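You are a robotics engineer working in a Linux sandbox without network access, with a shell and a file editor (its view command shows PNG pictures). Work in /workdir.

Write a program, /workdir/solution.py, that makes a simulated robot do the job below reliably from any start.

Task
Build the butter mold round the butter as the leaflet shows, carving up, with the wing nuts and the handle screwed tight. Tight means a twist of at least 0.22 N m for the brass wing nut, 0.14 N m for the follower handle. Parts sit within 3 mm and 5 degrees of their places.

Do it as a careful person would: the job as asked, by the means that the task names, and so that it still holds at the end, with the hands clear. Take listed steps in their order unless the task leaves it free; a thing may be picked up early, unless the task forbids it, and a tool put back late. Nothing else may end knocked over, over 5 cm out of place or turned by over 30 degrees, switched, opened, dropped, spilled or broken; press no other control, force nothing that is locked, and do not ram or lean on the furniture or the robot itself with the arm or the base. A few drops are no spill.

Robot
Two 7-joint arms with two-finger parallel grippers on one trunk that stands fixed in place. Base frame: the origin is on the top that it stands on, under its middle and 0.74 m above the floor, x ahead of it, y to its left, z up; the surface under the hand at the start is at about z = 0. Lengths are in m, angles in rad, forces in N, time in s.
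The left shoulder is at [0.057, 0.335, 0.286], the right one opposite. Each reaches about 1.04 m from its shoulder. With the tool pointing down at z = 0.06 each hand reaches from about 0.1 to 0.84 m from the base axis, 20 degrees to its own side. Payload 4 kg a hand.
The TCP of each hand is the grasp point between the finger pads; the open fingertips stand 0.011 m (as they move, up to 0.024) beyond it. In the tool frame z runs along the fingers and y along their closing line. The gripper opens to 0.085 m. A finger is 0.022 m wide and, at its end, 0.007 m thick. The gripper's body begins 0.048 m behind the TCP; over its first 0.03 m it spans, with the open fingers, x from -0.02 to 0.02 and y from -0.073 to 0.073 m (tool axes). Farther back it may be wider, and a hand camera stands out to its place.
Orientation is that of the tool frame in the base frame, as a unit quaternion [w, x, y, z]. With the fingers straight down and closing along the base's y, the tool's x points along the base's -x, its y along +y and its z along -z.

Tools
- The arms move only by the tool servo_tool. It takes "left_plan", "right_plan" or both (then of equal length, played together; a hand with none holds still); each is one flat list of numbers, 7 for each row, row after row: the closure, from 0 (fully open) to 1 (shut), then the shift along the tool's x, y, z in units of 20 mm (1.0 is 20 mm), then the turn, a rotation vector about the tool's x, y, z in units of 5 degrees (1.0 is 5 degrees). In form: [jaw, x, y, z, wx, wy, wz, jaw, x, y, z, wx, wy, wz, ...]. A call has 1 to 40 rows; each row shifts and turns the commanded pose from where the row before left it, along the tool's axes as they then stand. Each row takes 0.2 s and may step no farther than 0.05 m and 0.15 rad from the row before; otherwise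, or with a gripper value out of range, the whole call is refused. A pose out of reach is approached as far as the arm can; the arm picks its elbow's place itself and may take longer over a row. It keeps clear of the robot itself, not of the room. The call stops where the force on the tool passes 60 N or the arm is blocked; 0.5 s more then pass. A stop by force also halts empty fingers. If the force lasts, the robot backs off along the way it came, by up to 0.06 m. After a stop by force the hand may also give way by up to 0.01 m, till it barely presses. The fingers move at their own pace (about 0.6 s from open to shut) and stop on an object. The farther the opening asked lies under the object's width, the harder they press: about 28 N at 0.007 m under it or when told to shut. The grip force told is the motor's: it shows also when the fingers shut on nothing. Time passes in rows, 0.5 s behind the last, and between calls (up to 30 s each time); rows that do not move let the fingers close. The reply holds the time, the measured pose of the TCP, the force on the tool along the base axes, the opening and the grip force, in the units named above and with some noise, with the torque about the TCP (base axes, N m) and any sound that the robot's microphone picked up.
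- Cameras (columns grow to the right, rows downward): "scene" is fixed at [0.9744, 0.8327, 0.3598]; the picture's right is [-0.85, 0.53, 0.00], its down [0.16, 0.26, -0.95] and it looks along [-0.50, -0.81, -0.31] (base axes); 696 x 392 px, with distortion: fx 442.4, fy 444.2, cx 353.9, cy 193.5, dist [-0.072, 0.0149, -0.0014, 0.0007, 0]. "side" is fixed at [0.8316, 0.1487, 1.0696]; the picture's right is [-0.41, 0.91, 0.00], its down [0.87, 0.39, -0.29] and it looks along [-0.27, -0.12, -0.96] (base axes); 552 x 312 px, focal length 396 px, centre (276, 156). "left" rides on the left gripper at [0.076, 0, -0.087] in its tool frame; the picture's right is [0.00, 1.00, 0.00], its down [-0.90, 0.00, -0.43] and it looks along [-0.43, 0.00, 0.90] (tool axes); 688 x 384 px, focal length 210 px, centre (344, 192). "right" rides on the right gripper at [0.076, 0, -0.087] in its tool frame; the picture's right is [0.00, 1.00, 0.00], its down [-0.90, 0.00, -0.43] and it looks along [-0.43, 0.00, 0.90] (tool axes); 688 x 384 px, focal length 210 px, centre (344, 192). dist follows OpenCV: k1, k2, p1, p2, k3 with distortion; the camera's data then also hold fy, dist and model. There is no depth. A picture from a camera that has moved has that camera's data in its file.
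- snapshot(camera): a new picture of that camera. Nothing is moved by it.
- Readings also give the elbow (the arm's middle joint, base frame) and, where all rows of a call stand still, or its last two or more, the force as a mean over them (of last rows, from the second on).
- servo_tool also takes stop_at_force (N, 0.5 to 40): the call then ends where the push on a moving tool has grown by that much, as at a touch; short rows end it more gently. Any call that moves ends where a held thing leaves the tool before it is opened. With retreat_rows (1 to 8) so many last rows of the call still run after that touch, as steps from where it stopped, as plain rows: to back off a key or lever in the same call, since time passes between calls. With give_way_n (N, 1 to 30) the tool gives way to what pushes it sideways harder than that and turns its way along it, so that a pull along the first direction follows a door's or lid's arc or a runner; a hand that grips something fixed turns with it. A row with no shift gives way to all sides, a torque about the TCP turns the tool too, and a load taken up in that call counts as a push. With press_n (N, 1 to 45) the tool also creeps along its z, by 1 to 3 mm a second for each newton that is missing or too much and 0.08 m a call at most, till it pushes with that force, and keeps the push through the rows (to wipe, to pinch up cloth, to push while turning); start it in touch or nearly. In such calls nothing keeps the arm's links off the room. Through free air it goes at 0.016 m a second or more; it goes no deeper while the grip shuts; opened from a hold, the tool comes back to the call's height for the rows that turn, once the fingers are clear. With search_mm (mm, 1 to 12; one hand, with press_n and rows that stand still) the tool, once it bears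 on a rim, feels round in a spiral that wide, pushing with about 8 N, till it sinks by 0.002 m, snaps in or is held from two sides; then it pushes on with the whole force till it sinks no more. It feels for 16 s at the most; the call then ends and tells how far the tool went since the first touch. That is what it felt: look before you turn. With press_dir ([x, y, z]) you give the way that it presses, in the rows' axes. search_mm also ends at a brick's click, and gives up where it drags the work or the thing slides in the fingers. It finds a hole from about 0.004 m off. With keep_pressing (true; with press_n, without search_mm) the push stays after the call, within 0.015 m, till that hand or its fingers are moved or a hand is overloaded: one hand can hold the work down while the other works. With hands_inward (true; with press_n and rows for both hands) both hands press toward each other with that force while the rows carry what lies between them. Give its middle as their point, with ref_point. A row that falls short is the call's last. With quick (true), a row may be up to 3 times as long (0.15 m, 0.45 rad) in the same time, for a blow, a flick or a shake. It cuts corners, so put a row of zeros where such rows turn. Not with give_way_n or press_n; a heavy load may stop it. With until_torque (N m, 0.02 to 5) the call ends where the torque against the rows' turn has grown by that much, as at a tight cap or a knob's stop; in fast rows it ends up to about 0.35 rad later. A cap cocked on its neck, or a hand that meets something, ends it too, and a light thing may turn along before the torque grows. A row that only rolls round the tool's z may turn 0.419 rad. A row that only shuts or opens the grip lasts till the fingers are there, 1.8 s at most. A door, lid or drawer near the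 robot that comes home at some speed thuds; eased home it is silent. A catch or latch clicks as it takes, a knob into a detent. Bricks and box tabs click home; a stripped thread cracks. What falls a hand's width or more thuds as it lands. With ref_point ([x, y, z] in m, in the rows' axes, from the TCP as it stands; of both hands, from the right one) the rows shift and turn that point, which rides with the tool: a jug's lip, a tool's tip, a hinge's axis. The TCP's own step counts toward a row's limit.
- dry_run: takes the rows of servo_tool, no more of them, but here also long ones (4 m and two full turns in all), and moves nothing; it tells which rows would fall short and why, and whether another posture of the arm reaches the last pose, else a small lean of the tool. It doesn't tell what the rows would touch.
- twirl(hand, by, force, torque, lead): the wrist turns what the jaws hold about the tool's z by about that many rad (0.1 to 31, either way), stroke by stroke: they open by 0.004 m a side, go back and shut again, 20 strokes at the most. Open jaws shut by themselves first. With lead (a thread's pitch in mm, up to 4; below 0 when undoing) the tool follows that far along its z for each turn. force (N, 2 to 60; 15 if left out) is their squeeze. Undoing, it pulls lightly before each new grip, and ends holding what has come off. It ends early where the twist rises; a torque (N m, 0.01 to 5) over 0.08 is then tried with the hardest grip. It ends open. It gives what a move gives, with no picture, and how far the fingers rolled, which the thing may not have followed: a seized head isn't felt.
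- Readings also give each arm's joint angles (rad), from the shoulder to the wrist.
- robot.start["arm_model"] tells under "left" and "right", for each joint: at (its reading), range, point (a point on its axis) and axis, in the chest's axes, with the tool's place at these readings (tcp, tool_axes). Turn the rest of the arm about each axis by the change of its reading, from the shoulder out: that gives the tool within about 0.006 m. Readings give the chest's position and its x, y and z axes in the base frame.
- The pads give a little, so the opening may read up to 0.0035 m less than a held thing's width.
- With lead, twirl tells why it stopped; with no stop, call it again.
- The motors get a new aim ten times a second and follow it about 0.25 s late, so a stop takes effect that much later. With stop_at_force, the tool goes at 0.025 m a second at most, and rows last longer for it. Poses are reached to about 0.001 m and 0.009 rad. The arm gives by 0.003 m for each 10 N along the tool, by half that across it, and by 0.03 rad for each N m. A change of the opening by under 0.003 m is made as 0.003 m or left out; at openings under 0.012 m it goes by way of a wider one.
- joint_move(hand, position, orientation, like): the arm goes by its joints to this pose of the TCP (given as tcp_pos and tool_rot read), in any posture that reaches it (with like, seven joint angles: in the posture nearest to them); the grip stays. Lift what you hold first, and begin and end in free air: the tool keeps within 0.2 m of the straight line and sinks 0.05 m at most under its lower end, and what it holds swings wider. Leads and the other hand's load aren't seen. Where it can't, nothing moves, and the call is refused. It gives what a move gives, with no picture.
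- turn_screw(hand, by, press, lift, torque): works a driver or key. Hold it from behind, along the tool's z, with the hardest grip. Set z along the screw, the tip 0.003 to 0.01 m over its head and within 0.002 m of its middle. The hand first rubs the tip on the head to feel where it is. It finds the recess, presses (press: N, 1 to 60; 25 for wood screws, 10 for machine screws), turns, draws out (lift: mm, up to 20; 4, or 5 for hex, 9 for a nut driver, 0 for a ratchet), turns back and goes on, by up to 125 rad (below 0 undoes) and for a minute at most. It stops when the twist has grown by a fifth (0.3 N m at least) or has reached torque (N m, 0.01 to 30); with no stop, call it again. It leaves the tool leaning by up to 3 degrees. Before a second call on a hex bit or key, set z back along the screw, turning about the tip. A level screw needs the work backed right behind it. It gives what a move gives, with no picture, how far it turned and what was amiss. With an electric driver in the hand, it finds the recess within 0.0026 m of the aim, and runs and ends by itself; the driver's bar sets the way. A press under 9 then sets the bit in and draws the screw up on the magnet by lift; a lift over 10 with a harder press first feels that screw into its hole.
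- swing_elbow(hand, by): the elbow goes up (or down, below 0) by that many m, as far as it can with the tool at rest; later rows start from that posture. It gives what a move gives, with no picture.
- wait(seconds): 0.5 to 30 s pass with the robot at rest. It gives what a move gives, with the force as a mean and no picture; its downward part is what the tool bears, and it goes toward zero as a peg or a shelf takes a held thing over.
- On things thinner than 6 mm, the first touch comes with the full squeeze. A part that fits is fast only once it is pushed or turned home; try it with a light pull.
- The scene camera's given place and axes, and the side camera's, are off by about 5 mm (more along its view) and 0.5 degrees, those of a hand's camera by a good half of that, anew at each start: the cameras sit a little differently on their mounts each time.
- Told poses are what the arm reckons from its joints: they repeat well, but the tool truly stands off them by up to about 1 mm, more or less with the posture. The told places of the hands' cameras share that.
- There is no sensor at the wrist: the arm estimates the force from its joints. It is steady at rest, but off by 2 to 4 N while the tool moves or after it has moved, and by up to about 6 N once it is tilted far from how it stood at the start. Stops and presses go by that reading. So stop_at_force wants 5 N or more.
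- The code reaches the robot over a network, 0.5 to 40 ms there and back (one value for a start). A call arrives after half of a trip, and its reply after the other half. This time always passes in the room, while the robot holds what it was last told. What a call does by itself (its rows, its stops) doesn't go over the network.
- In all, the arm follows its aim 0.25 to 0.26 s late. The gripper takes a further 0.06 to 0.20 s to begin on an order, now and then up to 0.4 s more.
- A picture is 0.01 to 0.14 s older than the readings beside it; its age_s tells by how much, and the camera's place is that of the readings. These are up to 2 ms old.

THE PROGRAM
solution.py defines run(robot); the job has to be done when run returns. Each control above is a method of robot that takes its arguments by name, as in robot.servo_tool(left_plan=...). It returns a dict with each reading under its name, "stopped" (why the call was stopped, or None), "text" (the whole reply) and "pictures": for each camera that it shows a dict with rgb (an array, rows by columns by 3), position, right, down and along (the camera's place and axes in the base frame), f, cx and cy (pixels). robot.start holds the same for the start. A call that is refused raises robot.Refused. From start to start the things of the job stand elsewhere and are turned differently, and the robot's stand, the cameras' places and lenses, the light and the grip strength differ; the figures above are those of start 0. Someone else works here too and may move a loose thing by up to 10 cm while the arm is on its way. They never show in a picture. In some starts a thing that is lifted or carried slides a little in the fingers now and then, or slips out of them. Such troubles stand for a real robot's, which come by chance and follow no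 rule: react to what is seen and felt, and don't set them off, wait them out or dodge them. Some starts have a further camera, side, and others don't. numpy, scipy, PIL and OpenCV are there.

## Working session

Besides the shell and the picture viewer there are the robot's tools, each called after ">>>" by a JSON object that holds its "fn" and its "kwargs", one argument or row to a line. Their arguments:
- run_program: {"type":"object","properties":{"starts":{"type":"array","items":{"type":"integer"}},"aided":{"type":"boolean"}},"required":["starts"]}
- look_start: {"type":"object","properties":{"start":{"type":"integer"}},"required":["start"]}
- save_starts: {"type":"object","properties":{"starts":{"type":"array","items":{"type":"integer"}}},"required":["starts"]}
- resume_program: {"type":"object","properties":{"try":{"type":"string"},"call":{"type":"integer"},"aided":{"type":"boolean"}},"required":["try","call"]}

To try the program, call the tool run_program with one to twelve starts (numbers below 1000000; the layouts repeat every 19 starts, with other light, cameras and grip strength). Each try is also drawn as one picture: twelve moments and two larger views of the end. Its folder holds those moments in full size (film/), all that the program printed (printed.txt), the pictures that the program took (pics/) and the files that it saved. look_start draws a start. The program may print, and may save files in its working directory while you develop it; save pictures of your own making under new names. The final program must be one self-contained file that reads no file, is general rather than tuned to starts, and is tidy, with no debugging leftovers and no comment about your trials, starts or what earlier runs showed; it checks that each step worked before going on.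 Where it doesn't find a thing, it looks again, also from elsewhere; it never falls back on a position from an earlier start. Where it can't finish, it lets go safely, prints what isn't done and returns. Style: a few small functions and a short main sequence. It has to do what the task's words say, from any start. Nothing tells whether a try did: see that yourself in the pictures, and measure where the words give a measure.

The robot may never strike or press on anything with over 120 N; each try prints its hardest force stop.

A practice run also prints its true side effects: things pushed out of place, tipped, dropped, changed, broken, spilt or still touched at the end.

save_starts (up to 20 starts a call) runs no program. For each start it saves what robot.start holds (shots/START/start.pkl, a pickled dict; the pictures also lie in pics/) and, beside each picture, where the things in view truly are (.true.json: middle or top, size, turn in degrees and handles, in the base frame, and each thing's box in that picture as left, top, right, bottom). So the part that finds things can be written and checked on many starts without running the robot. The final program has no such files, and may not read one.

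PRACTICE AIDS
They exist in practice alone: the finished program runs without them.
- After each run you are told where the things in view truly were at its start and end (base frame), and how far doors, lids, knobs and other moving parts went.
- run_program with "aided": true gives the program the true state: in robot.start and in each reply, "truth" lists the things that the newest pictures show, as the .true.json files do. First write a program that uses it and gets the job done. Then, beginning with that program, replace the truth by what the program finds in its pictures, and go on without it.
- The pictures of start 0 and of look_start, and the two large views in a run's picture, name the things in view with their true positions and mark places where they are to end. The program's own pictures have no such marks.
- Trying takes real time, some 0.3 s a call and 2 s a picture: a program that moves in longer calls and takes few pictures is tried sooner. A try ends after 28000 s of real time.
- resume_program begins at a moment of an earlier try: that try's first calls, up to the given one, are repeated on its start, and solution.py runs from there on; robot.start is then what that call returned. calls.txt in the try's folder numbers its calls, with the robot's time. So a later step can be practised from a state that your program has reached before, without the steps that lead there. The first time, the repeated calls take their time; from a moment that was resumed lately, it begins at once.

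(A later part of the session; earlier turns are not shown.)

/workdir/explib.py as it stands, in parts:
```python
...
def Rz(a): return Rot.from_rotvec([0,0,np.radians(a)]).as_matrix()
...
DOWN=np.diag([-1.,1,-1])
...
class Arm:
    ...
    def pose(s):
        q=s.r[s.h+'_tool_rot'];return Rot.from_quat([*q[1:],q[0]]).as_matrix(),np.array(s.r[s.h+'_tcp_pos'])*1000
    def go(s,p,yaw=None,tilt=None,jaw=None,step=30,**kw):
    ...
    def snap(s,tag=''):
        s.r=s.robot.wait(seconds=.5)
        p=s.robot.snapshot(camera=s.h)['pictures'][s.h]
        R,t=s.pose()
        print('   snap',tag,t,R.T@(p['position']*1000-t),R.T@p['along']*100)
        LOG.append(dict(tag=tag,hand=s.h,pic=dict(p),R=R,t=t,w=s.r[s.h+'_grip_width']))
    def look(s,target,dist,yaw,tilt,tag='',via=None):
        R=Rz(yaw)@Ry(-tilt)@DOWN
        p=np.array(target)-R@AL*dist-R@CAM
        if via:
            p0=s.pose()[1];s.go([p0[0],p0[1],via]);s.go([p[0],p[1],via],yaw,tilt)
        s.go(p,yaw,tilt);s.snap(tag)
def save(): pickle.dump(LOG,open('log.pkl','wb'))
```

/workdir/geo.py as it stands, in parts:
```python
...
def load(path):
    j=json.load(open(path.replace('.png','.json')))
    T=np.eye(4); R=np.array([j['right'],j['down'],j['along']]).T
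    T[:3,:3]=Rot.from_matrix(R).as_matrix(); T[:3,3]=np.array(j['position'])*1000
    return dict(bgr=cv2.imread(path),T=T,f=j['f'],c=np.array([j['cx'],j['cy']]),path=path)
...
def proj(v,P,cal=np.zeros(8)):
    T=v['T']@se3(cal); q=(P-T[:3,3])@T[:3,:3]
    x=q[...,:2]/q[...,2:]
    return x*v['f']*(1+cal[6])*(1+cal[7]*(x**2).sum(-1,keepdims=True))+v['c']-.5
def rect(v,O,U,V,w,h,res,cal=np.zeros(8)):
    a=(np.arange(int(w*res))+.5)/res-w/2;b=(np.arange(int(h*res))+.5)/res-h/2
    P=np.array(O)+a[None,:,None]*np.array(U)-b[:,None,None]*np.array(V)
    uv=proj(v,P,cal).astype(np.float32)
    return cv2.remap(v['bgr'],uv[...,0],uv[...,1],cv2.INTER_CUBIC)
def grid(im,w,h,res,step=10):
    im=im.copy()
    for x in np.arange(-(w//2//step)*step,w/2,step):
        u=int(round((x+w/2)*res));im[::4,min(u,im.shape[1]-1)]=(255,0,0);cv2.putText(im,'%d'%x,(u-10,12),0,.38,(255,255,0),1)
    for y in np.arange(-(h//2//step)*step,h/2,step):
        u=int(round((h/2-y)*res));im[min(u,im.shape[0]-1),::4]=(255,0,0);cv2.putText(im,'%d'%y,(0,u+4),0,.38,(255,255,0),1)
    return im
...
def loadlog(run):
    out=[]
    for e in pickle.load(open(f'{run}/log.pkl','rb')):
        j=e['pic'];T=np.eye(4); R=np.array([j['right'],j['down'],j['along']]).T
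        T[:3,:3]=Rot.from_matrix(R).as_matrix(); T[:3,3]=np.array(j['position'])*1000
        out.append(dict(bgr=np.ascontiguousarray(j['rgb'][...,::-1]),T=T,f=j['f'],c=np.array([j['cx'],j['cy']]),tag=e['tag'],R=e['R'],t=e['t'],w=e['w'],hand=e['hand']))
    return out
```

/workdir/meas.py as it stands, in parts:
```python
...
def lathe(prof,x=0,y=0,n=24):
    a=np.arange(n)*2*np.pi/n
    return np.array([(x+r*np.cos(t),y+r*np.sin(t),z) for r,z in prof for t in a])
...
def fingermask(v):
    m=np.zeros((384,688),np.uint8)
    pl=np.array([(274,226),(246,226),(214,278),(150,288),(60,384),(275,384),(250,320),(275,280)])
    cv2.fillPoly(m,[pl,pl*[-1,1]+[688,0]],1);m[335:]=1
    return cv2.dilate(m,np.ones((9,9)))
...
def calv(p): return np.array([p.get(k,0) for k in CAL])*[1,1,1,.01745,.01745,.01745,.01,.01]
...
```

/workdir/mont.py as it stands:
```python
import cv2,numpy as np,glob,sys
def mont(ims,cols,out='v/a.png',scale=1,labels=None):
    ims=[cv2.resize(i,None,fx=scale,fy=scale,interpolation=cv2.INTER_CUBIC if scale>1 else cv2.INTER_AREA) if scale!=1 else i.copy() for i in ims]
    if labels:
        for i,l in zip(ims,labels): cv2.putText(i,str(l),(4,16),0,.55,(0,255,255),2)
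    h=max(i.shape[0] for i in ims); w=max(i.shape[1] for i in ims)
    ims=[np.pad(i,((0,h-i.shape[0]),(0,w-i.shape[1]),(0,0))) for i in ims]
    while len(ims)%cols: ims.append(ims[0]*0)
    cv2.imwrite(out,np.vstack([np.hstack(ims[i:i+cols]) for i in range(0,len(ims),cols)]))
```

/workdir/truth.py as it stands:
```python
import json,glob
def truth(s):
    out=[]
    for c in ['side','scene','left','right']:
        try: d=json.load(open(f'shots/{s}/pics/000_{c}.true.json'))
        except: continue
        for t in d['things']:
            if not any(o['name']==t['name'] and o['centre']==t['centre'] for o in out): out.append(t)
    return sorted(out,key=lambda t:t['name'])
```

View /workdir/v/b.png

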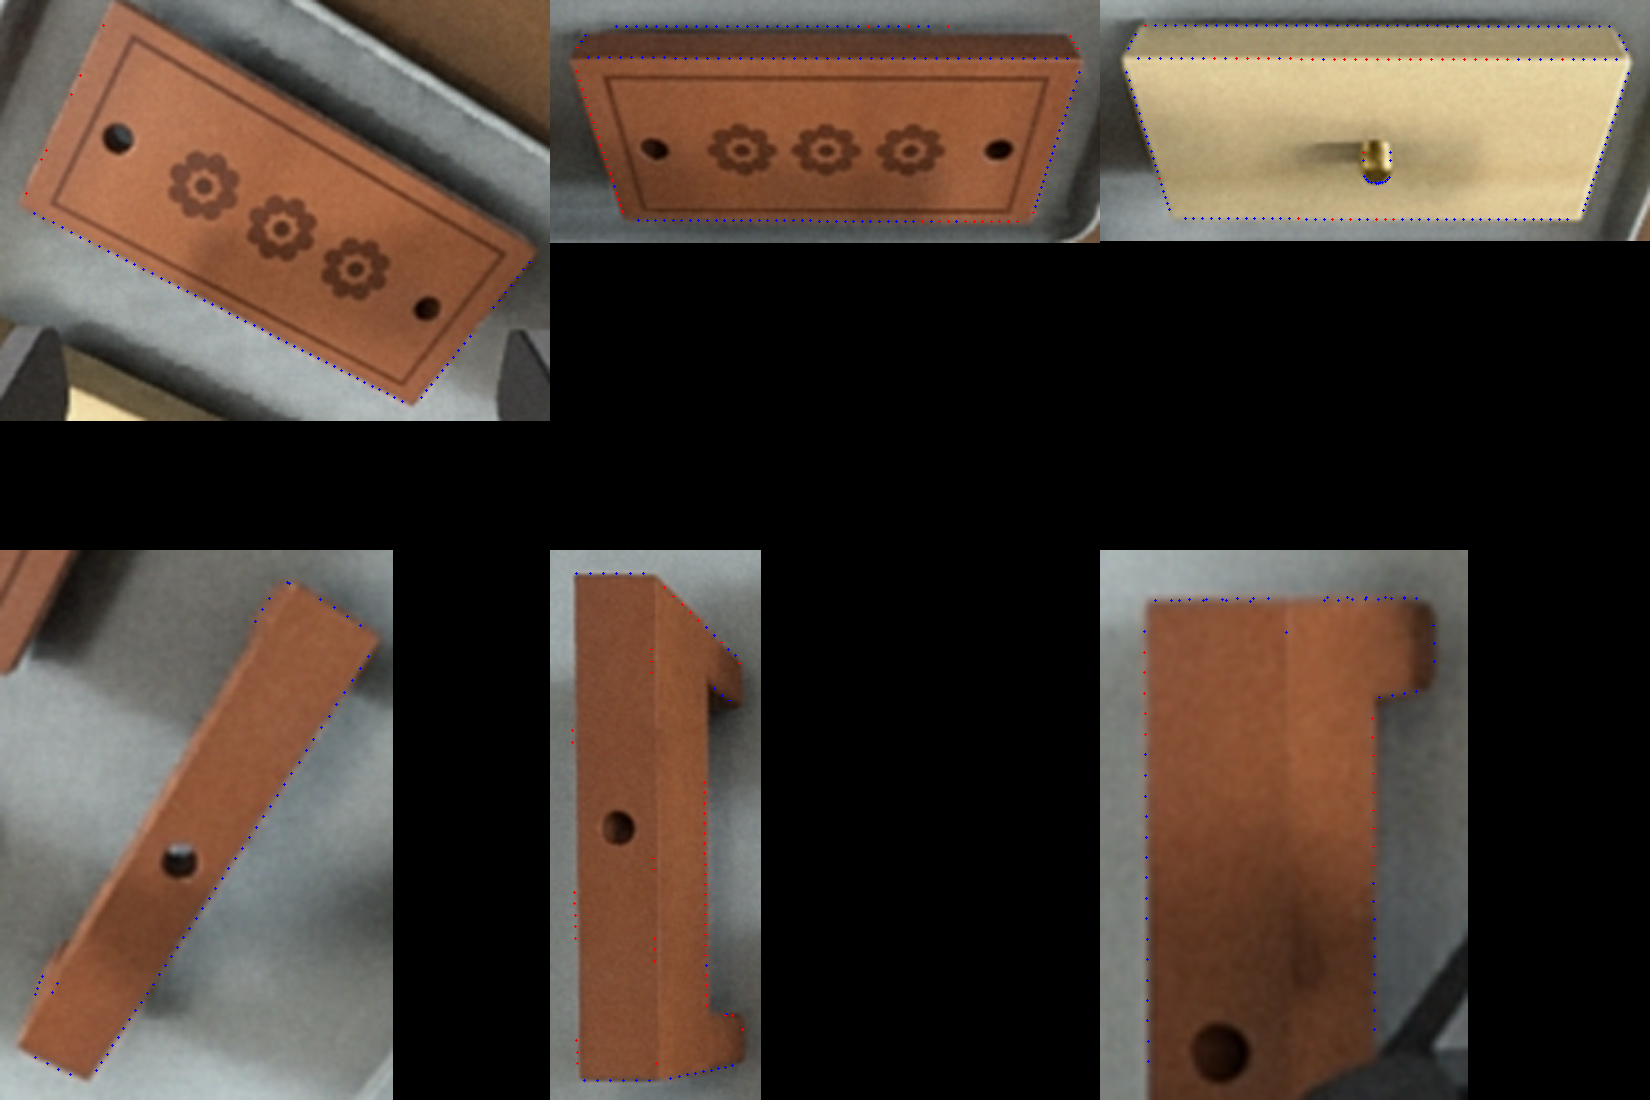

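```bash
cd /workdir; python3 - <<'E'
from meas import *
V=loadlog('runs/004_start0')
cal=pickle.load(open('calL0.pkl','rb'));c=calv(cal)
def nut(p):
    o=[lathe([(p['r'],0),(p['r'],p['h'])])]
    for s in(-1,1): o.append(np.array([(s*p[f'a{i}'],y,p[f'b{i}']) for i in range(7) for y in(-p['w'],p['w'])]))
    return o
W=[(5,7),(8,3.5),(15,8),(18,14),(17,19),(12.5,20),(7,14)]
p=dict(r=8,h=9,w=2,x=630.4,y=194.5,z=4,yaw=90,x2=636,y2=327,z2=12,yaw2=-114,**cal)
ims=[]
for i in (46,47,49):
    a=np.radians(-114);ims.append(grid(rect(V[i],[636.4,326.5,12],[np.cos(a),np.sin(a),0],[-np.sin(a),np.cos(a),0],44,34,12,c),44,34,12,5))
for i in (51,52,54):
    a=np.radians(89);ims.append(grid(rect(V[i],[499.4,448.5,15],[np.cos(a),np.sin(a),0],[-np.sin(a),np.cos(a),0],66,66,8,c),66,66,8,5))
ims.append(grid(rect(V[27],[435.4,224.4+40,24],[0,1,0],[-1,0,0],44,34,12,c),44,34,12,5))
ims.append(grid(rect(V[37],[475.4,331.7,36],[1,0,0],[0,1,0],44,34,12,c),44,34,12,5))
ims.append(grid(rect(V[42],[630.4,194.4,13],[0,1,0],[-1,0,0],44,34,12,c),44,34,12,5))
mont(ims,3)
mont([V[i]['bgr'][170:,130:560] for i in (54,55,56,57,58,59)],3,'v/b.png',1.3,[V[i]['w'] for i in (54,55,56,57,58,59)])
E
```

```text
(no output)
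```

View /workdir/v/a.png

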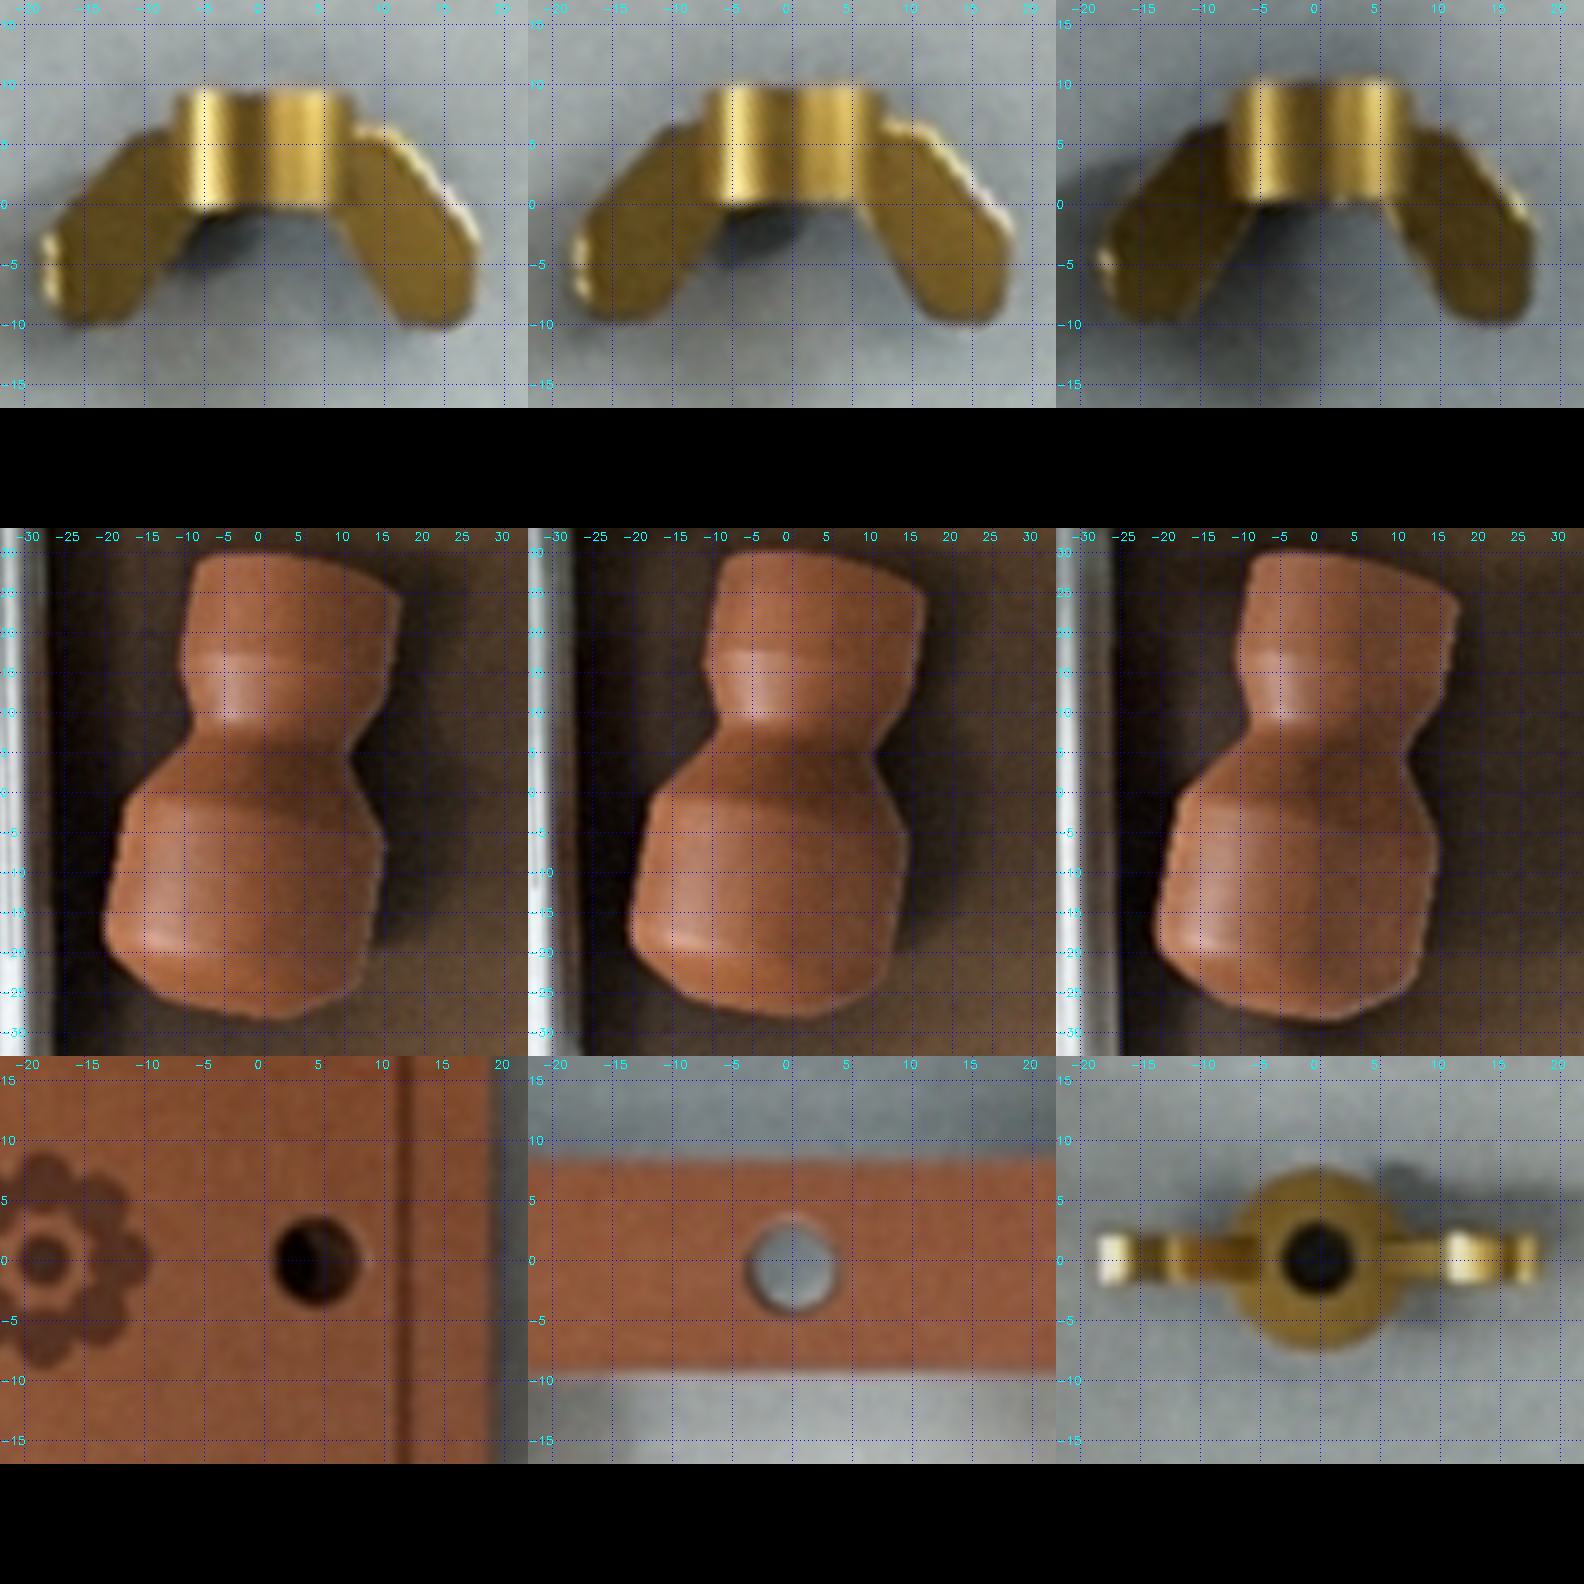

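View /workdir/v/b.png

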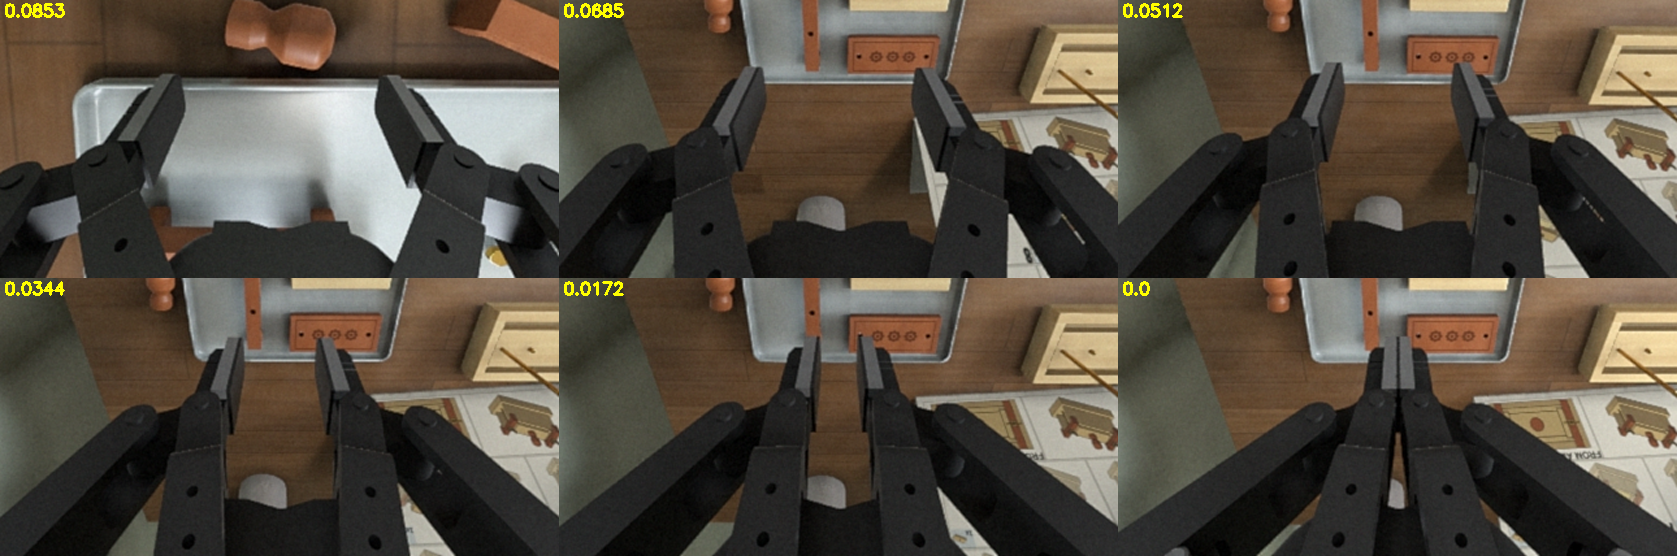

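```bash
cd /workdir; cat explib.py > solution.py; cat >> solution.py <<'E'
def run(robot):
    L=Arm(robot,'left')
    def rep(tag,r):
        L.r=r;R,p=L.pose();print(tag,p,np.degrees(Rot.from_matrix(R@(Rz(L.yaw)@DOWN).T).as_rotvec()),'F',r['left_force'],'t',r['t'],r['stopped'])
    def rows(*rr,**k): return robot.servo_tool(left_plan=[float(x) for r in rr for x in r],**k)
    L.go([400,420,100],180,0,jaw=1)
    for i in range(3): rep('wait',robot.wait(seconds=.5))
    for i in range(5): rep('zero',rows([1,0,0,0,0,0,0]))
    for i in range(8): rep('x.3',rows([1,.015,0,0,0,0,0]))
    for i in range(8): rep('y.3',rows([1,0,.015,0,0,0,0],[1,0,0,0,0,0,0]))
    for i in range(6): rep('z3',rows([1,0,0,.15,0,0,0]))
    for i in range(4): rep('zslow',rows(*[[1,0,0,.05*(-1)**i,0,0,0]]*10))
    for i in range(4): rep('x20',rows([1,(-1)**i,0,0,0,0,0]))
    for i in range(3): rep('wait',robot.wait(seconds=.5))
    L.go([340,420,40])
    r=rows(*[[1,0,0,.05,0,0,0]]*30,stop_at_force=6);rep('touch',r);print(r['text'])
    rep('zero',rows([1,0,0,0,0,0,0]))
    rep('up5',rows([1,0,0,-.25,0,0,0]))
    r=rows(*[[1,0,0,.015,0,0,0]]*40,stop_at_force=5);rep('touch',r)
    rep('wait',robot.wait(seconds=1))
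    r=rows(*[[1,0,0,0,0,0,0]]*8,press_n=8);rep('press',r);print(r['text'][-400:])
    rep('up5',rows([1,0,0,-.25,0,0,0]))
    rep('open',rows([0,0,0,0,0,0,0]))
    r=rows(*[[0,0,0,.05,0,0,0]]*30,stop_at_force=5);rep('touch',r)
    print(r.keys())
E
```

```text
(no output)
```

>>> {"fn": "run_program", "kwargs": {
  "starts": [0]
}}

```text
start 0: the program ran to its end; ended at 69 s after 52 calls; force stops 0; side effects: none; picture: runs/005_start0/film.png
truly, at the start (base frame, m): mold base middle [0.466, -0.01, 0.062], turned -111.0 degrees; carved plate middle [0.435, 0.225, 0.018], turned 90.0 degrees; butter block middle [0.617, -0.376, 0.03], turned -109.0 degrees; side board middle [0.435, -0.298, 0.046], turned 87.0 degrees; end board middle [0.547, -0.363, 0.039], turned 87.0 degrees; yoke middle [0.475, 0.332, 0.02], turned 90.0 degrees; side board middle [0.49, -0.301, 0.046], turned 87.0 degrees; end board middle [0.553, -0.244, 0.039], turned 87.0 degrees; yoke middle [0.649, 0.438, 0.016], turned 68.0 degrees; follower board middle [0.53, 0.225, 0.025], turned 90.0 degrees; brass wing nut middle [0.63, 0.195, 0.014], turned 90.0 degrees; brass wing nut middle [0.636, 0.327, 0.012], turned -114.0 degrees; follower handle middle [0.499, 0.449, 0.015], turned 89.0 degrees; enamel tray middle [0.535, 0.28, 0.008], turned 90.0 degrees; enamel tray middle [0.545, -0.303, 0.01], turned 87.0 degrees; butter mold leaflet middle [0.231, -0.043, 0.133], turned 95.0 degrees
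truly, at the end (base frame, m): mold base middle [0.466, -0.01, 0.062], turned -111.0 degrees; carved plate middle [0.435, 0.225, 0.018], turned 90.0 degrees; butter block middle [0.617, -0.376, 0.03], turned -109.0 degrees; side board middle [0.435, -0.298, 0.046], turned 87.0 degrees; end board middle [0.547, -0.363, 0.039], turned 87.0 degrees; yoke middle [0.475, 0.332, 0.02], turned 90.0 degrees; side board middle [0.49, -0.301, 0.046], turned 87.0 degrees; end board middle [0.553, -0.244, 0.039], turned 87.0 degrees; yoke middle [0.649, 0.438, 0.016], turned 68.0 degrees; follower board middle [0.53, 0.225, 0.025], turned 90.0 degrees; brass wing nut middle [0.63, 0.195, 0.014], turned 90.0 degrees; brass wing nut middle [0.636, 0.327, 0.012], turned -114.0 degrees; follower handle middle [0.499, 0.449, 0.015], turned 89.0 degrees; enamel tray middle [0.535, 0.28, 0.008], turned 90.0 degrees; jam crate middle [0.095, 0.43, -0.134], turned 90.0 degrees; enamel tray middle [0.545, -0.303, 0.01], turned 87.0 degrees
joint angles: [-0.365, 0.571, -0.058, 2.354, 0.133, 0.216, 0.187]
left_elbow: [0.2699, 0.4159, 0.6399]
right_tcp_pos: [0.4992, -0.2158, 0.2915]
right_tool_rot: [0.001, 0.001, 1.0, 0.0]
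right_force: [0.2, -0.3, 0.0]
right_torque: [0.03, 0.02, 0.0]
right_grip_width: 0.0853
right_finger_force: 0.1
right_joint angles: [-0.384, 0.576, -1.084, 1.436, 0.508, 1.429, 2.436]
right_elbow: [0.2648, -0.422, 0.642]
left joints allow a turn about the tool's z of: [4.014, -4.712]
chest position: [0.0, 0.0002, 0.2857]
chest axes: [[1.0, 0.0, 0.0], [0.0, 1.0, 0.0], [0.0, 0.0, 1.0]]
stopped in row 20 (left hand): the force on the tool changed by as much as was asked; the commanded pose now lies on the row's line, as far along as the tool got
zero [340.  420.8  23.7] [-0.11 -0.11  0.11] F [-0.2, 1.4, -0.1] t 53.0 None
up5 [339.2 420.7  28.8] [-0.11 -0.11  0.11] F [-0.8, 1.4, -0.3] t 53.7 None
touch [339.7 420.6  23.6] [-0.11 -0.11  0.11] F [-0.3, 1.3, 0.6] t 59.1 stopped in row 24 (left hand): the force on the tool changed by as much as was asked; the commanded pose now lies on the row's line, as far along as the tool got
wait [339.6 420.6  23.6] [-0.11 -0.11  0.11] F [-0.3, 1.3, 0.6] t 60.6 None
press [339.6 420.6  23.5] [-0.11 -0.11  0.11] F [-1.4, 0.9, 8.5] t 62.7 None
n force: [0.05, 0.15, -0.05]
right_torque: [-0.05, -0.02, 0.0]
right_grip_width: 0.0853
right_finger_force: 0.1
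right_joint angles: [-0.384, 0.576, -1.084, 1.436, 0.508, 1.429, 2.436]
right_elbow: [0.2648, -0.422, 0.642]
left joints allow a turn about the tool's z of: [4.014, -4.712]
chest position: [0.0, 0.0002, 0.2857]
chest axes: [[1.0, 0.0, 0.0001], [0.0, 1.0, 0.0001], [-0.0001, -0.0001, 1.0]]
up5 [339.2 420.5  25.8] [-0.11 -0.11  0.11] F [-0.6, 1.3, -0.3] t 63.5 None
open [339.8 420.6  25.7] [0.11 0.34 0.11] F [-0.2, 1.5, -0.7] t 65.0 None
touch [340.1 421.   10.6] [0.   0.34 0.11] F [-0.6, 0.6, 0.8] t 69.3 stopped in row 19 (left hand): the force on the tool changed by as much as was asked; the commanded pose now lies on the row's line, as far along as the tool got
dict_keys(['stopped', 'text', 't', 'left_tcp_pos', 'left_tool_rot', 'left_force', 'left_torque', 'left_grip_width', 'left_finger_force', 'left_joint angles', 'left_elbow', 'right_tcp_pos', 'right_tool_rot', 'right_force', 'right_torque', 'right_grip_width', 'right_finger_force', 'right_joint angles', 'right_elbow', "left joints allow a turn about the tool's z of", 'chest position', 'chest axes', 'stopped in row 19 (left hand)', 'pictures'])
```

```bash
cd /workdir; head -46 runs/005_start0/printed.txt | cut -c1-150
```

```text
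left go [400. 420. 100.] 180 0 err [-0.4  0.3 -1.5] [-0.23 -0.11  0.23] None [-0.356, 0.435, -0.117, 2.115, 0.082, 0.595, 0.178] [] F [1.5, -0.2, -0.2
wait [399.7 420.3  98.8] [-0.11 -0.11  0.11] F [1.4, -0.3, -0.1] t 6.4 None
wait [399.7 420.3  98.8] [-0.11 -0.11  0.11] F [1.5, -0.4, -0.2] t 7.5 None
wait [399.7 420.3  98.8] [-0.11 -0.11  0.11] F [1.4, -0.2, -0.1] t 8.5 None
zero [399.7 420.3  98.8] [-0.11 -0.11  0.11] F [1.5, -0.1, -0.3] t 9.2 None
zero [399.7 420.3  98.8] [-0.11 -0.11  0.11] F [1.5, -0.1, -0.1] t 10.0 None
zero [399.7 420.3  98.8] [-0.11 -0.11  0.11] F [1.4, -0.2, -0.3] t 10.7 None
zero [399.7 420.3  98.8] [-0.11 -0.11  0.11] F [1.6, -0.2, -0.1] t 11.4 None
zero [399.7 420.3  98.8] [-0.11 -0.11  0.11] F [1.5, -0.2, -0.1] t 12.2 None
x.3 [400.6 419.6  98.9] [-0.11 -0.11  0.11] F [1.3, -0.2, -0.5] t 12.9 None
x.3 [400.5 419.6  98.8] [-0.11 -0.11  0.11] F [1.3, -0.1, -0.5] t 13.6 None
x.3 [400.6 419.7  98.9] [-0.11 -0.11  0.11] F [1.3, -0.2, -0.5] t 14.4 None
x.3 [400.6 419.7  98.9] [-0.11 -0.11  0.11] F [1.3, 0.0, -0.5] t 15.1 None
x.3 [401.6 419.4  99. ] [-0.11 -0.11  0.11] F [1.0, 0.0, -0.3] t 15.8 None
x.3 [401.5 419.4  98.9] [-0.11 -0.11  0.11] F [1.1, 0.1, -0.3] t 16.6 None
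x.3 [401.9 420.   98.9] [-0.11 -0.11  0.11] F [1.1, 0.2, -0.5] t 17.3 None
x.3 [401.9 419.7  99.1] [-0.11 -0.11  0.11] F [1.1, 0.1, -0.5] t 18.1 None
y.3 [401.9 419.7  99. ] [-0.11 -0.11  0.11] F [1.1, 0.2, -0.7] t 19.0 None
y.3 [402.7 419.   98.8] [-0.11 -0.11  0.11] F [0.6, -0.1, -0.8] t 19.9 None
y.3 [402.7 419.1  98.9] [-0.11 -0.11  0.11] F [0.6, -0.1, -0.4] t 20.9 None
y.3 [402.4 418.1  98.9] [-0.11 -0.11  0.11] F [0.5, -0.1, -0.5] t 21.8 None
y.3 [402.4 418.1  98.9] [-0.11 -0.11  0.11] F [0.5, 0.0, -0.7] t 22.7 None
y.3 [402.4 418.1  98.9] [-0.11 -0.11  0.11] F [0.5, -0.2, -0.6] t 23.7 None
y.3 [402.4 418.1  98.9] [-0.11 -0.11  0.11] F [0.6, 0.0, -0.7] t 24.6 None
y.3 [402.6 416.7  98.7] [-0.11 -0.11  0.11] F [0.3, 0.3, -0.8] t 25.6 None
z3 [402.3 417.2  95.5] [-0.11 -0.11  0.11] F [-0.1, -0.2, -0.9] t 26.4 None
z3 [402.2 417.1  92.9] [-0.11 -0.11  0.11] F [-0.2, -0.1, -0.8] t 27.3 None
z3 [402.4 417.2  90. ] [-0.11 -0.11  0.11] F [0.2, -0.4, -1.0] t 28.1 None
z3 [402.5 417.2  86.5] [-0.11 -0.11  0.11] F [0.5, 0.0, -1.6] t 28.8 None
z3 [402.2 417.   83.5] [-0.11 -0.11  0.11] F [0.4, 0.2, -1.5] t 29.5 None
z3 [402.7 417.2  80.8] [-0.11 -0.11  0.11] F [-0.3, 0.1, -1.5] t 30.3 None
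zslow [402.1 417.4  71.3] [-0.11 -0.11  0.11] F [-0.4, 0.4, -0.9] t 32.8 None
zslow [402.  417.1  80.9] [-0.11 -0.23  0.11] F [-0.1, 0.9, -1.6] t 35.4 None
zslow [402.3 417.4  70.6] [-0.11 -0.11  0.11] F [-0.8, -0.2, -1.1] t 37.9 None
zslow [401.9 417.1  80.8] [-0.11 -0.11  0.11] F [-0.4, -0.1, -0.6] t 40.4 None
x20 [422.1 416.8  81. ] [-0.11  0.    0.11] F [1.4, 0.3, -0.7] t 41.1 None
x20 [402.4 417.7  80.6] [-0.11 -0.23  0.  ] F [1.8, 0.5, -1.5] t 41.9 None
x20 [422.  417.3  81. ] [-0.11  0.    0.11] F [1.1, 0.6, -0.1] t 42.6 None
x20 [402.2 416.7  80.7] [-0.11 -0.23  0.  ] F [2.0, 0.1, -0.1] t 43.4 None
wait [402.4 416.8  80.7] [-0.11 -0.11  0.11] F [2.1, 0.0, -0.1] t 44.4 None
wait [402.5 416.8  80.8] [-0.11 -0.11  0.11] F [2.1, -0.1, 0.0] t 45.4 None
wait [402.5 416.8  80.8] [-0.11 -0.11  0.11] F [2.1, 0.1, -0.2] t 46.5 None
left go [340. 420.  40.] 180 0 err [-0.1  0.8  0.6] [-0.23 -0.23  0.11] None [-0.38, 0.517, -0.077, 2.346, 0.124, 0.279, 0.194] [] F [1.3, 1.5, -0.8] 
touch [340.2 420.8  23.7] [-0.11 -0.11  0.11] F [-0.1, 1.3, 0.1] t 52.3 stopped in row 20 (left hand): the force on the tool changed by as much as was
t: 52.3
left_tcp_pos: [0.3402, 0.4208, 0.0237]
```

```bash
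cd /workdir; python3 - <<'E'
from geo import *
from truth import truth
from meas import fingermask
fm=fingermask(None)
def samp(v,P):
    u=proj(v,np.array(P,float)).round().astype(int)
    ok=(u>2).all(1)&(u<[685,381]).all(1);u=u[ok];u=u[fm[u[:,1],u[:,0]]==0]
    if len(u)==0: return None
    return np.median(v['bgr'][u[:,1],u[:,0]],0)[::-1]
def d(c):
    if c is None: return ' '*15
    h=cv2.cvtColor(np.float32([[c/255]]),cv2.COLOR_RGB2HSV)[0,0];return '%3d %.2f %3d | '%(h[0],h[1],h[2]*255)
print('          base           follower       butter          plate          yoke           table          table2        tray')
for s in range(19):
    T=truth(s)
    for h in ['left','right']:
        if h=='right' and s>5: continue
        v=load(f'shots/{s}/pics/000_{h}.png');o=''
        def pts(n,xs,ys,z,i=0):
            t=[t for t in T if t['name']==n][i];a=np.radians(t['yaw']);c=np.array(t['centre'])*1000
            return [[c[0]+x*np.cos(a)-y*np.sin(a),c[1]+x*np.sin(a)+y*np.cos(a),z] for x in xs for y in ys]
        ti=int(np.argmax([t['centre'][1] for t in T if t['name']=='enamel tray']))
        for P in [pts('mold base',[-20,0,20],[-10,10],30),pts('follower board',[-30,30],[-10,10],28),pts('butter block',[-30,0,30],[-10,10],56),pts('carved plate',[-35,35],[-14,14],24),pts('yoke',[0],[-40,-25,25,40],35),pts('enamel tray',[-100,-50,0,50,100],[170],0,ti),pts('enamel tray',[170,190],[-100,-50,0,50,100],0,ti),pts('enamel tray',[-100,-50,0,50,100],[-120],4,ti)]:
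            o+=d(samp(v,P))
        print('%2d %s '%(s,h[0]),o)
E
```

```text
          base           follower       butter          plate          yoke           table          table2        tray
 0 l   42 0.24 214 |  40 0.32 198 | 213 0.02 228 |  19 0.52 146 |  19 0.59 132 |  26 0.47  98 |  24 0.53 100 | 179 0.04 166 | 
 0 r   42 0.31 234 |  40 0.29 221 |  62 0.13 254 |  20 0.58 157 |  17 0.51 145 |  28 0.49 115 |  15 0.34 132 | 212 0.07 222 | 
 1 l   46 0.28 255 |  38 0.38 249 |  59 0.18 255 |  19 0.58 185 |  19 0.64 164 |  25 0.53 132 |  26 0.54 114 |  50 0.08 196 | 
 1 r   40 0.36 244 |  38 0.41 231 |  63 0.19 253 |  21 0.66 169 |  20 0.64 155 |  28 0.56 112 |  25 0.52 101 |  64 0.08 193 | 
 2 l   56 0.23 254 |  38 0.38 253 |  59 0.13 255 |  19 0.60 189 |  18 0.62 172 |  25 0.52 126 |  24 0.53 115 |  52 0.04 213 | 
 2 r   49 0.28 255 |  40 0.35 253 |  59 0.07 255 |  20 0.63 191 |  19 0.61 178 |  25 0.53 127 |  26 0.51 113 |  49 0.05 227 | 
 3 l   41 0.29 240 |  40 0.37 216 |  59 0.29 255 |  21 0.58 158 |  20 0.61 146 |  27 0.50 107 |  26 0.49 103 | 111 0.04 182 | 
 3 r   44 0.35 245 |  42 0.34 238 |  59 0.15 255 |  21 0.61 163 |  99 0.05 183 |  29 0.51 114 |  35 0.24 164 | 120 0.05 217 | 
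 4 l   59 0.16 255 |  54 0.34 253 |   0 0.00 255 |  20 0.68 228 |  20 0.69 209 |  29 0.60 107 |  27 0.62 171 |  39 0.18 251 | 
 4 r   51 0.30 246 |  46 0.36 244 |  66 0.04 252 |  23 0.70 200 |  22 0.64 189 |  27 0.62 137 |  20 0.58 202 |  50 0.13 237 | 
 5 l   47 0.20 254 |  39 0.36 251 |  43 0.13 255 |  20 0.61 195 |  18 0.60 166 |  24 0.51 131 |  26 0.56 119 |  47 0.10 207 | 
 5 r   53 0.22 241 |  46 0.29 240 |  54 0.02 243 |  21 0.60 197 |  21 0.60 174 |  28 0.52 130 |  26 0.50 122 |  80 0.04 218 | 
 6 l   59 0.18 255 |  51 0.35 255 |  59 0.11 255 |  20 0.60 222 |  20 0.67 200 |  26 0.56 162 |  24 0.65 156 |  41 0.18 232 | 
 7 l   59 0.09 254 |  55 0.27 255 |                 20 0.57 217 |  20 0.64 194 |  26 0.51 162 |  26 0.51 123 |  54 0.05 219 | 
 8 l   59 0.05 255 |  55 0.20 255 |  29 0.00 255 |  19 0.53 210 |  18 0.56 197 |  24 0.46 132 |  27 0.47 166 | 210 0.01 242 | 
 9 l   58 0.18 254 |  44 0.35 253 |  58 0.09 255 |  21 0.60 208 |  22 0.62 184 |  26 0.53 146 |  29 0.54 126 |  51 0.09 222 | 
10 l   35 0.34 239 |  34 0.45 226 |  52 0.23 245 |  18 0.64 169 |  17 0.66 167 |  25 0.58 115 |  23 0.58 106 |  33 0.16 182 | 
11 l   59 0.02 255 |  59 0.22 254 |   0 0.00 255 |  22 0.62 230 |  22 0.65 210 |  28 0.55 166 |  28 0.55 157 |  56 0.08 250 | 
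12 l   57 0.09 254 |  53 0.28 254 |  73 0.03 255 |  22 0.59 209 |  21 0.64 189 |  27 0.52 144 |  27 0.52 134 |  72 0.07 225 | 
13 l   59 0.14 254 |  59 0.29 254 |  59 0.01 255 |  22 0.63 230 |  21 0.68 209 |  28 0.56 152 |  27 0.55 143 |  49 0.14 253 | 
14 l   57 0.21 255 |  42 0.37 254 |  49 0.05 255 |  20 0.64 212 |  20 0.67 179 |  25 0.57 150 |  26 0.59 129 |  37 0.14 218 | 
15 l   58 0.18 255 |  45 0.32 255 |  59 0.00 255 |  21 0.56 196 |  21 0.61 176 |  29 0.49 135 |  29 0.51 115 |  90 0.06 210 | 
16 l   59 0.10 255 |  56 0.23 254 |  59 0.03 255 |  19 0.59 229 |  19 0.62 215 |  23 0.52 154 |  24 0.51 159 |  25 0.08 254 | 
17 l   54 0.17 235 |  45 0.32 225 |  72 0.17 241 |  22 0.59 167 |  21 0.64 148 |  27 0.50 105 |  28 0.49 101 | 130 0.06 196 | 
18 l   39 0.32 248 |  36 0.37 235 |                 20 0.57 170 |  20 0.64 151 |  26 0.53 113 |  29 0.55  71 |  59 0.06 183 | 
```

```bash
cd /workdir; cat explib.py > solution.py; cat >> solution.py <<'E'
def run(robot):
    R=Arm(robot,'right')
    R.look([466,-10,28],190,-201,-10,'b',via=200)
    for i in range(12):
        R.r=robot.servo_tool(right_plan=[0,.0125,0,0,0,0,0]);R.snap('x')
    for i in range(12):
        R.r=robot.servo_tool(right_plan=[0,0,.0125*(1 if i<6 else -1),0,0,0,0]);R.snap('y')
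    save()
E
```

```text
(no output)
```

>>> {"fn": "run_program", "kwargs": {
  "starts": [0]
}}

```text
start 0: the program ran to its end; ended at 54 s after 77 calls; force stops 0; side effects: none; picture: runs/006_start0/film.png
truly, at the start (base frame, m): mold base middle [0.466, -0.01, 0.062], turned -111.0 degrees; carved plate middle [0.435, 0.225, 0.018], turned 90.0 degrees; butter block middle [0.617, -0.376, 0.03], turned -109.0 degrees; side board middle [0.435, -0.298, 0.046], turned 87.0 degrees; end board middle [0.547, -0.363, 0.039], turned 87.0 degrees; yoke middle [0.475, 0.332, 0.02], turned 90.0 degrees; side board middle [0.49, -0.301, 0.046], turned 87.0 degrees; end board middle [0.553, -0.244, 0.039], turned 87.0 degrees; yoke middle [0.649, 0.438, 0.016], turned 68.0 degrees; follower board middle [0.53, 0.225, 0.025], turned 90.0 degrees; brass wing nut middle [0.63, 0.195, 0.014], turned 90.0 degrees; brass wing nut middle [0.636, 0.327, 0.012], turned -114.0 degrees; follower handle middle [0.499, 0.449, 0.015], turned 89.0 degrees; enamel tray middle [0.535, 0.28, 0.008], turned 90.0 degrees; enamel tray middle [0.545, -0.303, 0.01], turned 87.0 degrees; butter mold leaflet middle [0.231, -0.043, 0.133], turned 95.0 degrees
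truly, at the end (base frame, m): mold base middle [0.466, -0.01, 0.062], turned -111.0 degrees; carved plate middle [0.435, 0.225, 0.018], turned 90.0 degrees; butter block middle [0.617, -0.376, 0.03], turned -109.0 degrees; side board middle [0.435, -0.298, 0.046], turned 87.0 degrees; end board middle [0.547, -0.363, 0.039], turned 87.0 degrees; yoke middle [0.475, 0.332, 0.02], turned 90.0 degrees; side board middle [0.49, -0.301, 0.046], turned 87.0 degrees; end board middle [0.553, -0.244, 0.039], turned 87.0 degrees; yoke middle [0.649, 0.438, 0.016], turned 68.0 degrees; follower board middle [0.53, 0.225, 0.025], turned 90.0 degrees; brass wing nut middle [0.63, 0.195, 0.014], turned 90.0 degrees; brass wing nut middle [0.636, 0.327, 0.012], turned -114.0 degrees; follower handle middle [0.499, 0.449, 0.015], turned 89.0 degrees; butter mold leaflet middle [0.231, -0.043, 0.133], turned 95.0 degrees; enamel tray middle [0.535, 0.28, 0.008], turned 90.0 degrees; blue parts tray middle [0.545, 0.07, -0.171], turned 90.0 degrees
right go [ 499.2 -215.8  200. ] 0 0 err [-0.2  0.4 -0.5] [ 0.    0.   -0.11] None [-0.36, 0.663, -1.014, 1.623, 0.597, 1.196, 2.353] [] F [1.9, 0.9, 0.1] w 0.0853 t 1.4
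right go [457.54  -6.75 200.  ] -201 -10 err [-0.34 -0.45  0.5 ] [-0.13 -0.02 -0.07] None [0.768, 0.52, -0.014, 1.531, 0.195, 1.028, -1.243] [] F [1.4, -0.3, -1.1] w 0.0853 t 7.9
right go [457.54  -6.75 112.24] -201 -10 err [-0.24 -0.25 -0.54] [-0.13 -0.01 -0.05] None [0.782, 0.641, 0.007, 1.648, 0.218, 0.794, -1.29] [] F [1.3, 1.2, 1.6] w 0.0853 t 9.2
   snap b [457.5  -7.  112.1] [ 76.63   0.17 -87.37] [-43.09   0.19  90.23]
   snap x [457.5  -7.  112. ] [ 76.56   0.21 -87.48] [-43.1    0.2   90.23]
   snap x [457.5  -7.  112. ] [ 76.54   0.21 -87.38] [-43.1    0.2   90.23]
   snap x [457.5  -7.  112. ] [ 76.51   0.11 -87.39] [-43.1    0.2   90.23]
   snap x [458.3  -7.5 111.9] [ 76.91  -0.25 -87.42] [-43.06   0.18  90.26]
   snap x [458.3  -7.5 111.9] [ 76.91  -0.25 -87.42] [-43.07   0.18  90.26]
   snap x [458.3  -7.4 112. ] [ 76.93  -0.16 -87.31] [-43.07   0.18  90.26]
   snap x [458.3  -7.5 112. ] [ 76.89  -0.25 -87.32] [-43.06   0.17  90.26]
   snap x [458.3  -7.4 112. ] [ 76.93  -0.16 -87.31] [-43.06   0.17  90.26]
   snap x [458.3  -7.4 112. ] [ 76.93  -0.16 -87.31] [-43.06   0.18  90.26]
   snap x [459.2  -7.9 112. ] [ 76.78   0.01 -87.34] [-43.06   0.18  90.26]
   snap x [459.2  -7.9 112. ] [ 76.78   0.01 -87.34] [-43.05   0.18  90.26]
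   snap x [459.2  -7.9 112. ] [ 76.78   0.01 -87.34] [-43.05   0.18  90.26]
   snap y [459.2  -7.9 112. ] [ 76.78   0.01 -87.34] [-43.05   0.18  90.26]
   snap y [459.2  -7.9 112. ] [ 76.78   0.01 -87.34] [-43.05   0.18  90.26]
   snap y [459.2  -7.9 112. ] [ 76.78   0.01 -87.34] [-43.05   0.18  90.26]
   snap y [459.2  -7.9 112. ] [ 76.78   0.01 -87.34] [-43.05   0.18  90.26]
   snap y [459.2  -7.9 112. ] [ 76.78   0.01 -87.34] [-43.06   0.18  90.26]
   snap y [459.2  -7.9 112. ] [ 76.78   0.01 -87.34] [-43.06   0.18  90.26]
   snap y [459.2  -7.9 112. ] [ 76.78   0.01 -87.34] [-43.05   0.18  90.26]
   snap y [459.2  -7.9 112. ] [ 76.78   0.01 -87.34] [-43.05   0.18  90.26]
   snap y [459.2  -7.9 112. ] [ 76.78   0.01 -87.34] [-43.05   0.18  90.26]
   snap y [459.2  -7.9 112. ] [ 76.78   0.01 -87.34] [-43.05   0.18  90.26]
   snap y [459.2  -7.9 112. ] [ 76.78   0.01 -87.34] [-43.05   0.18  90.26]
   snap y [459.2  -7.9 112. ] [ 76.78   0.01 -87.34] [-43.05   0.18  90.26]
```

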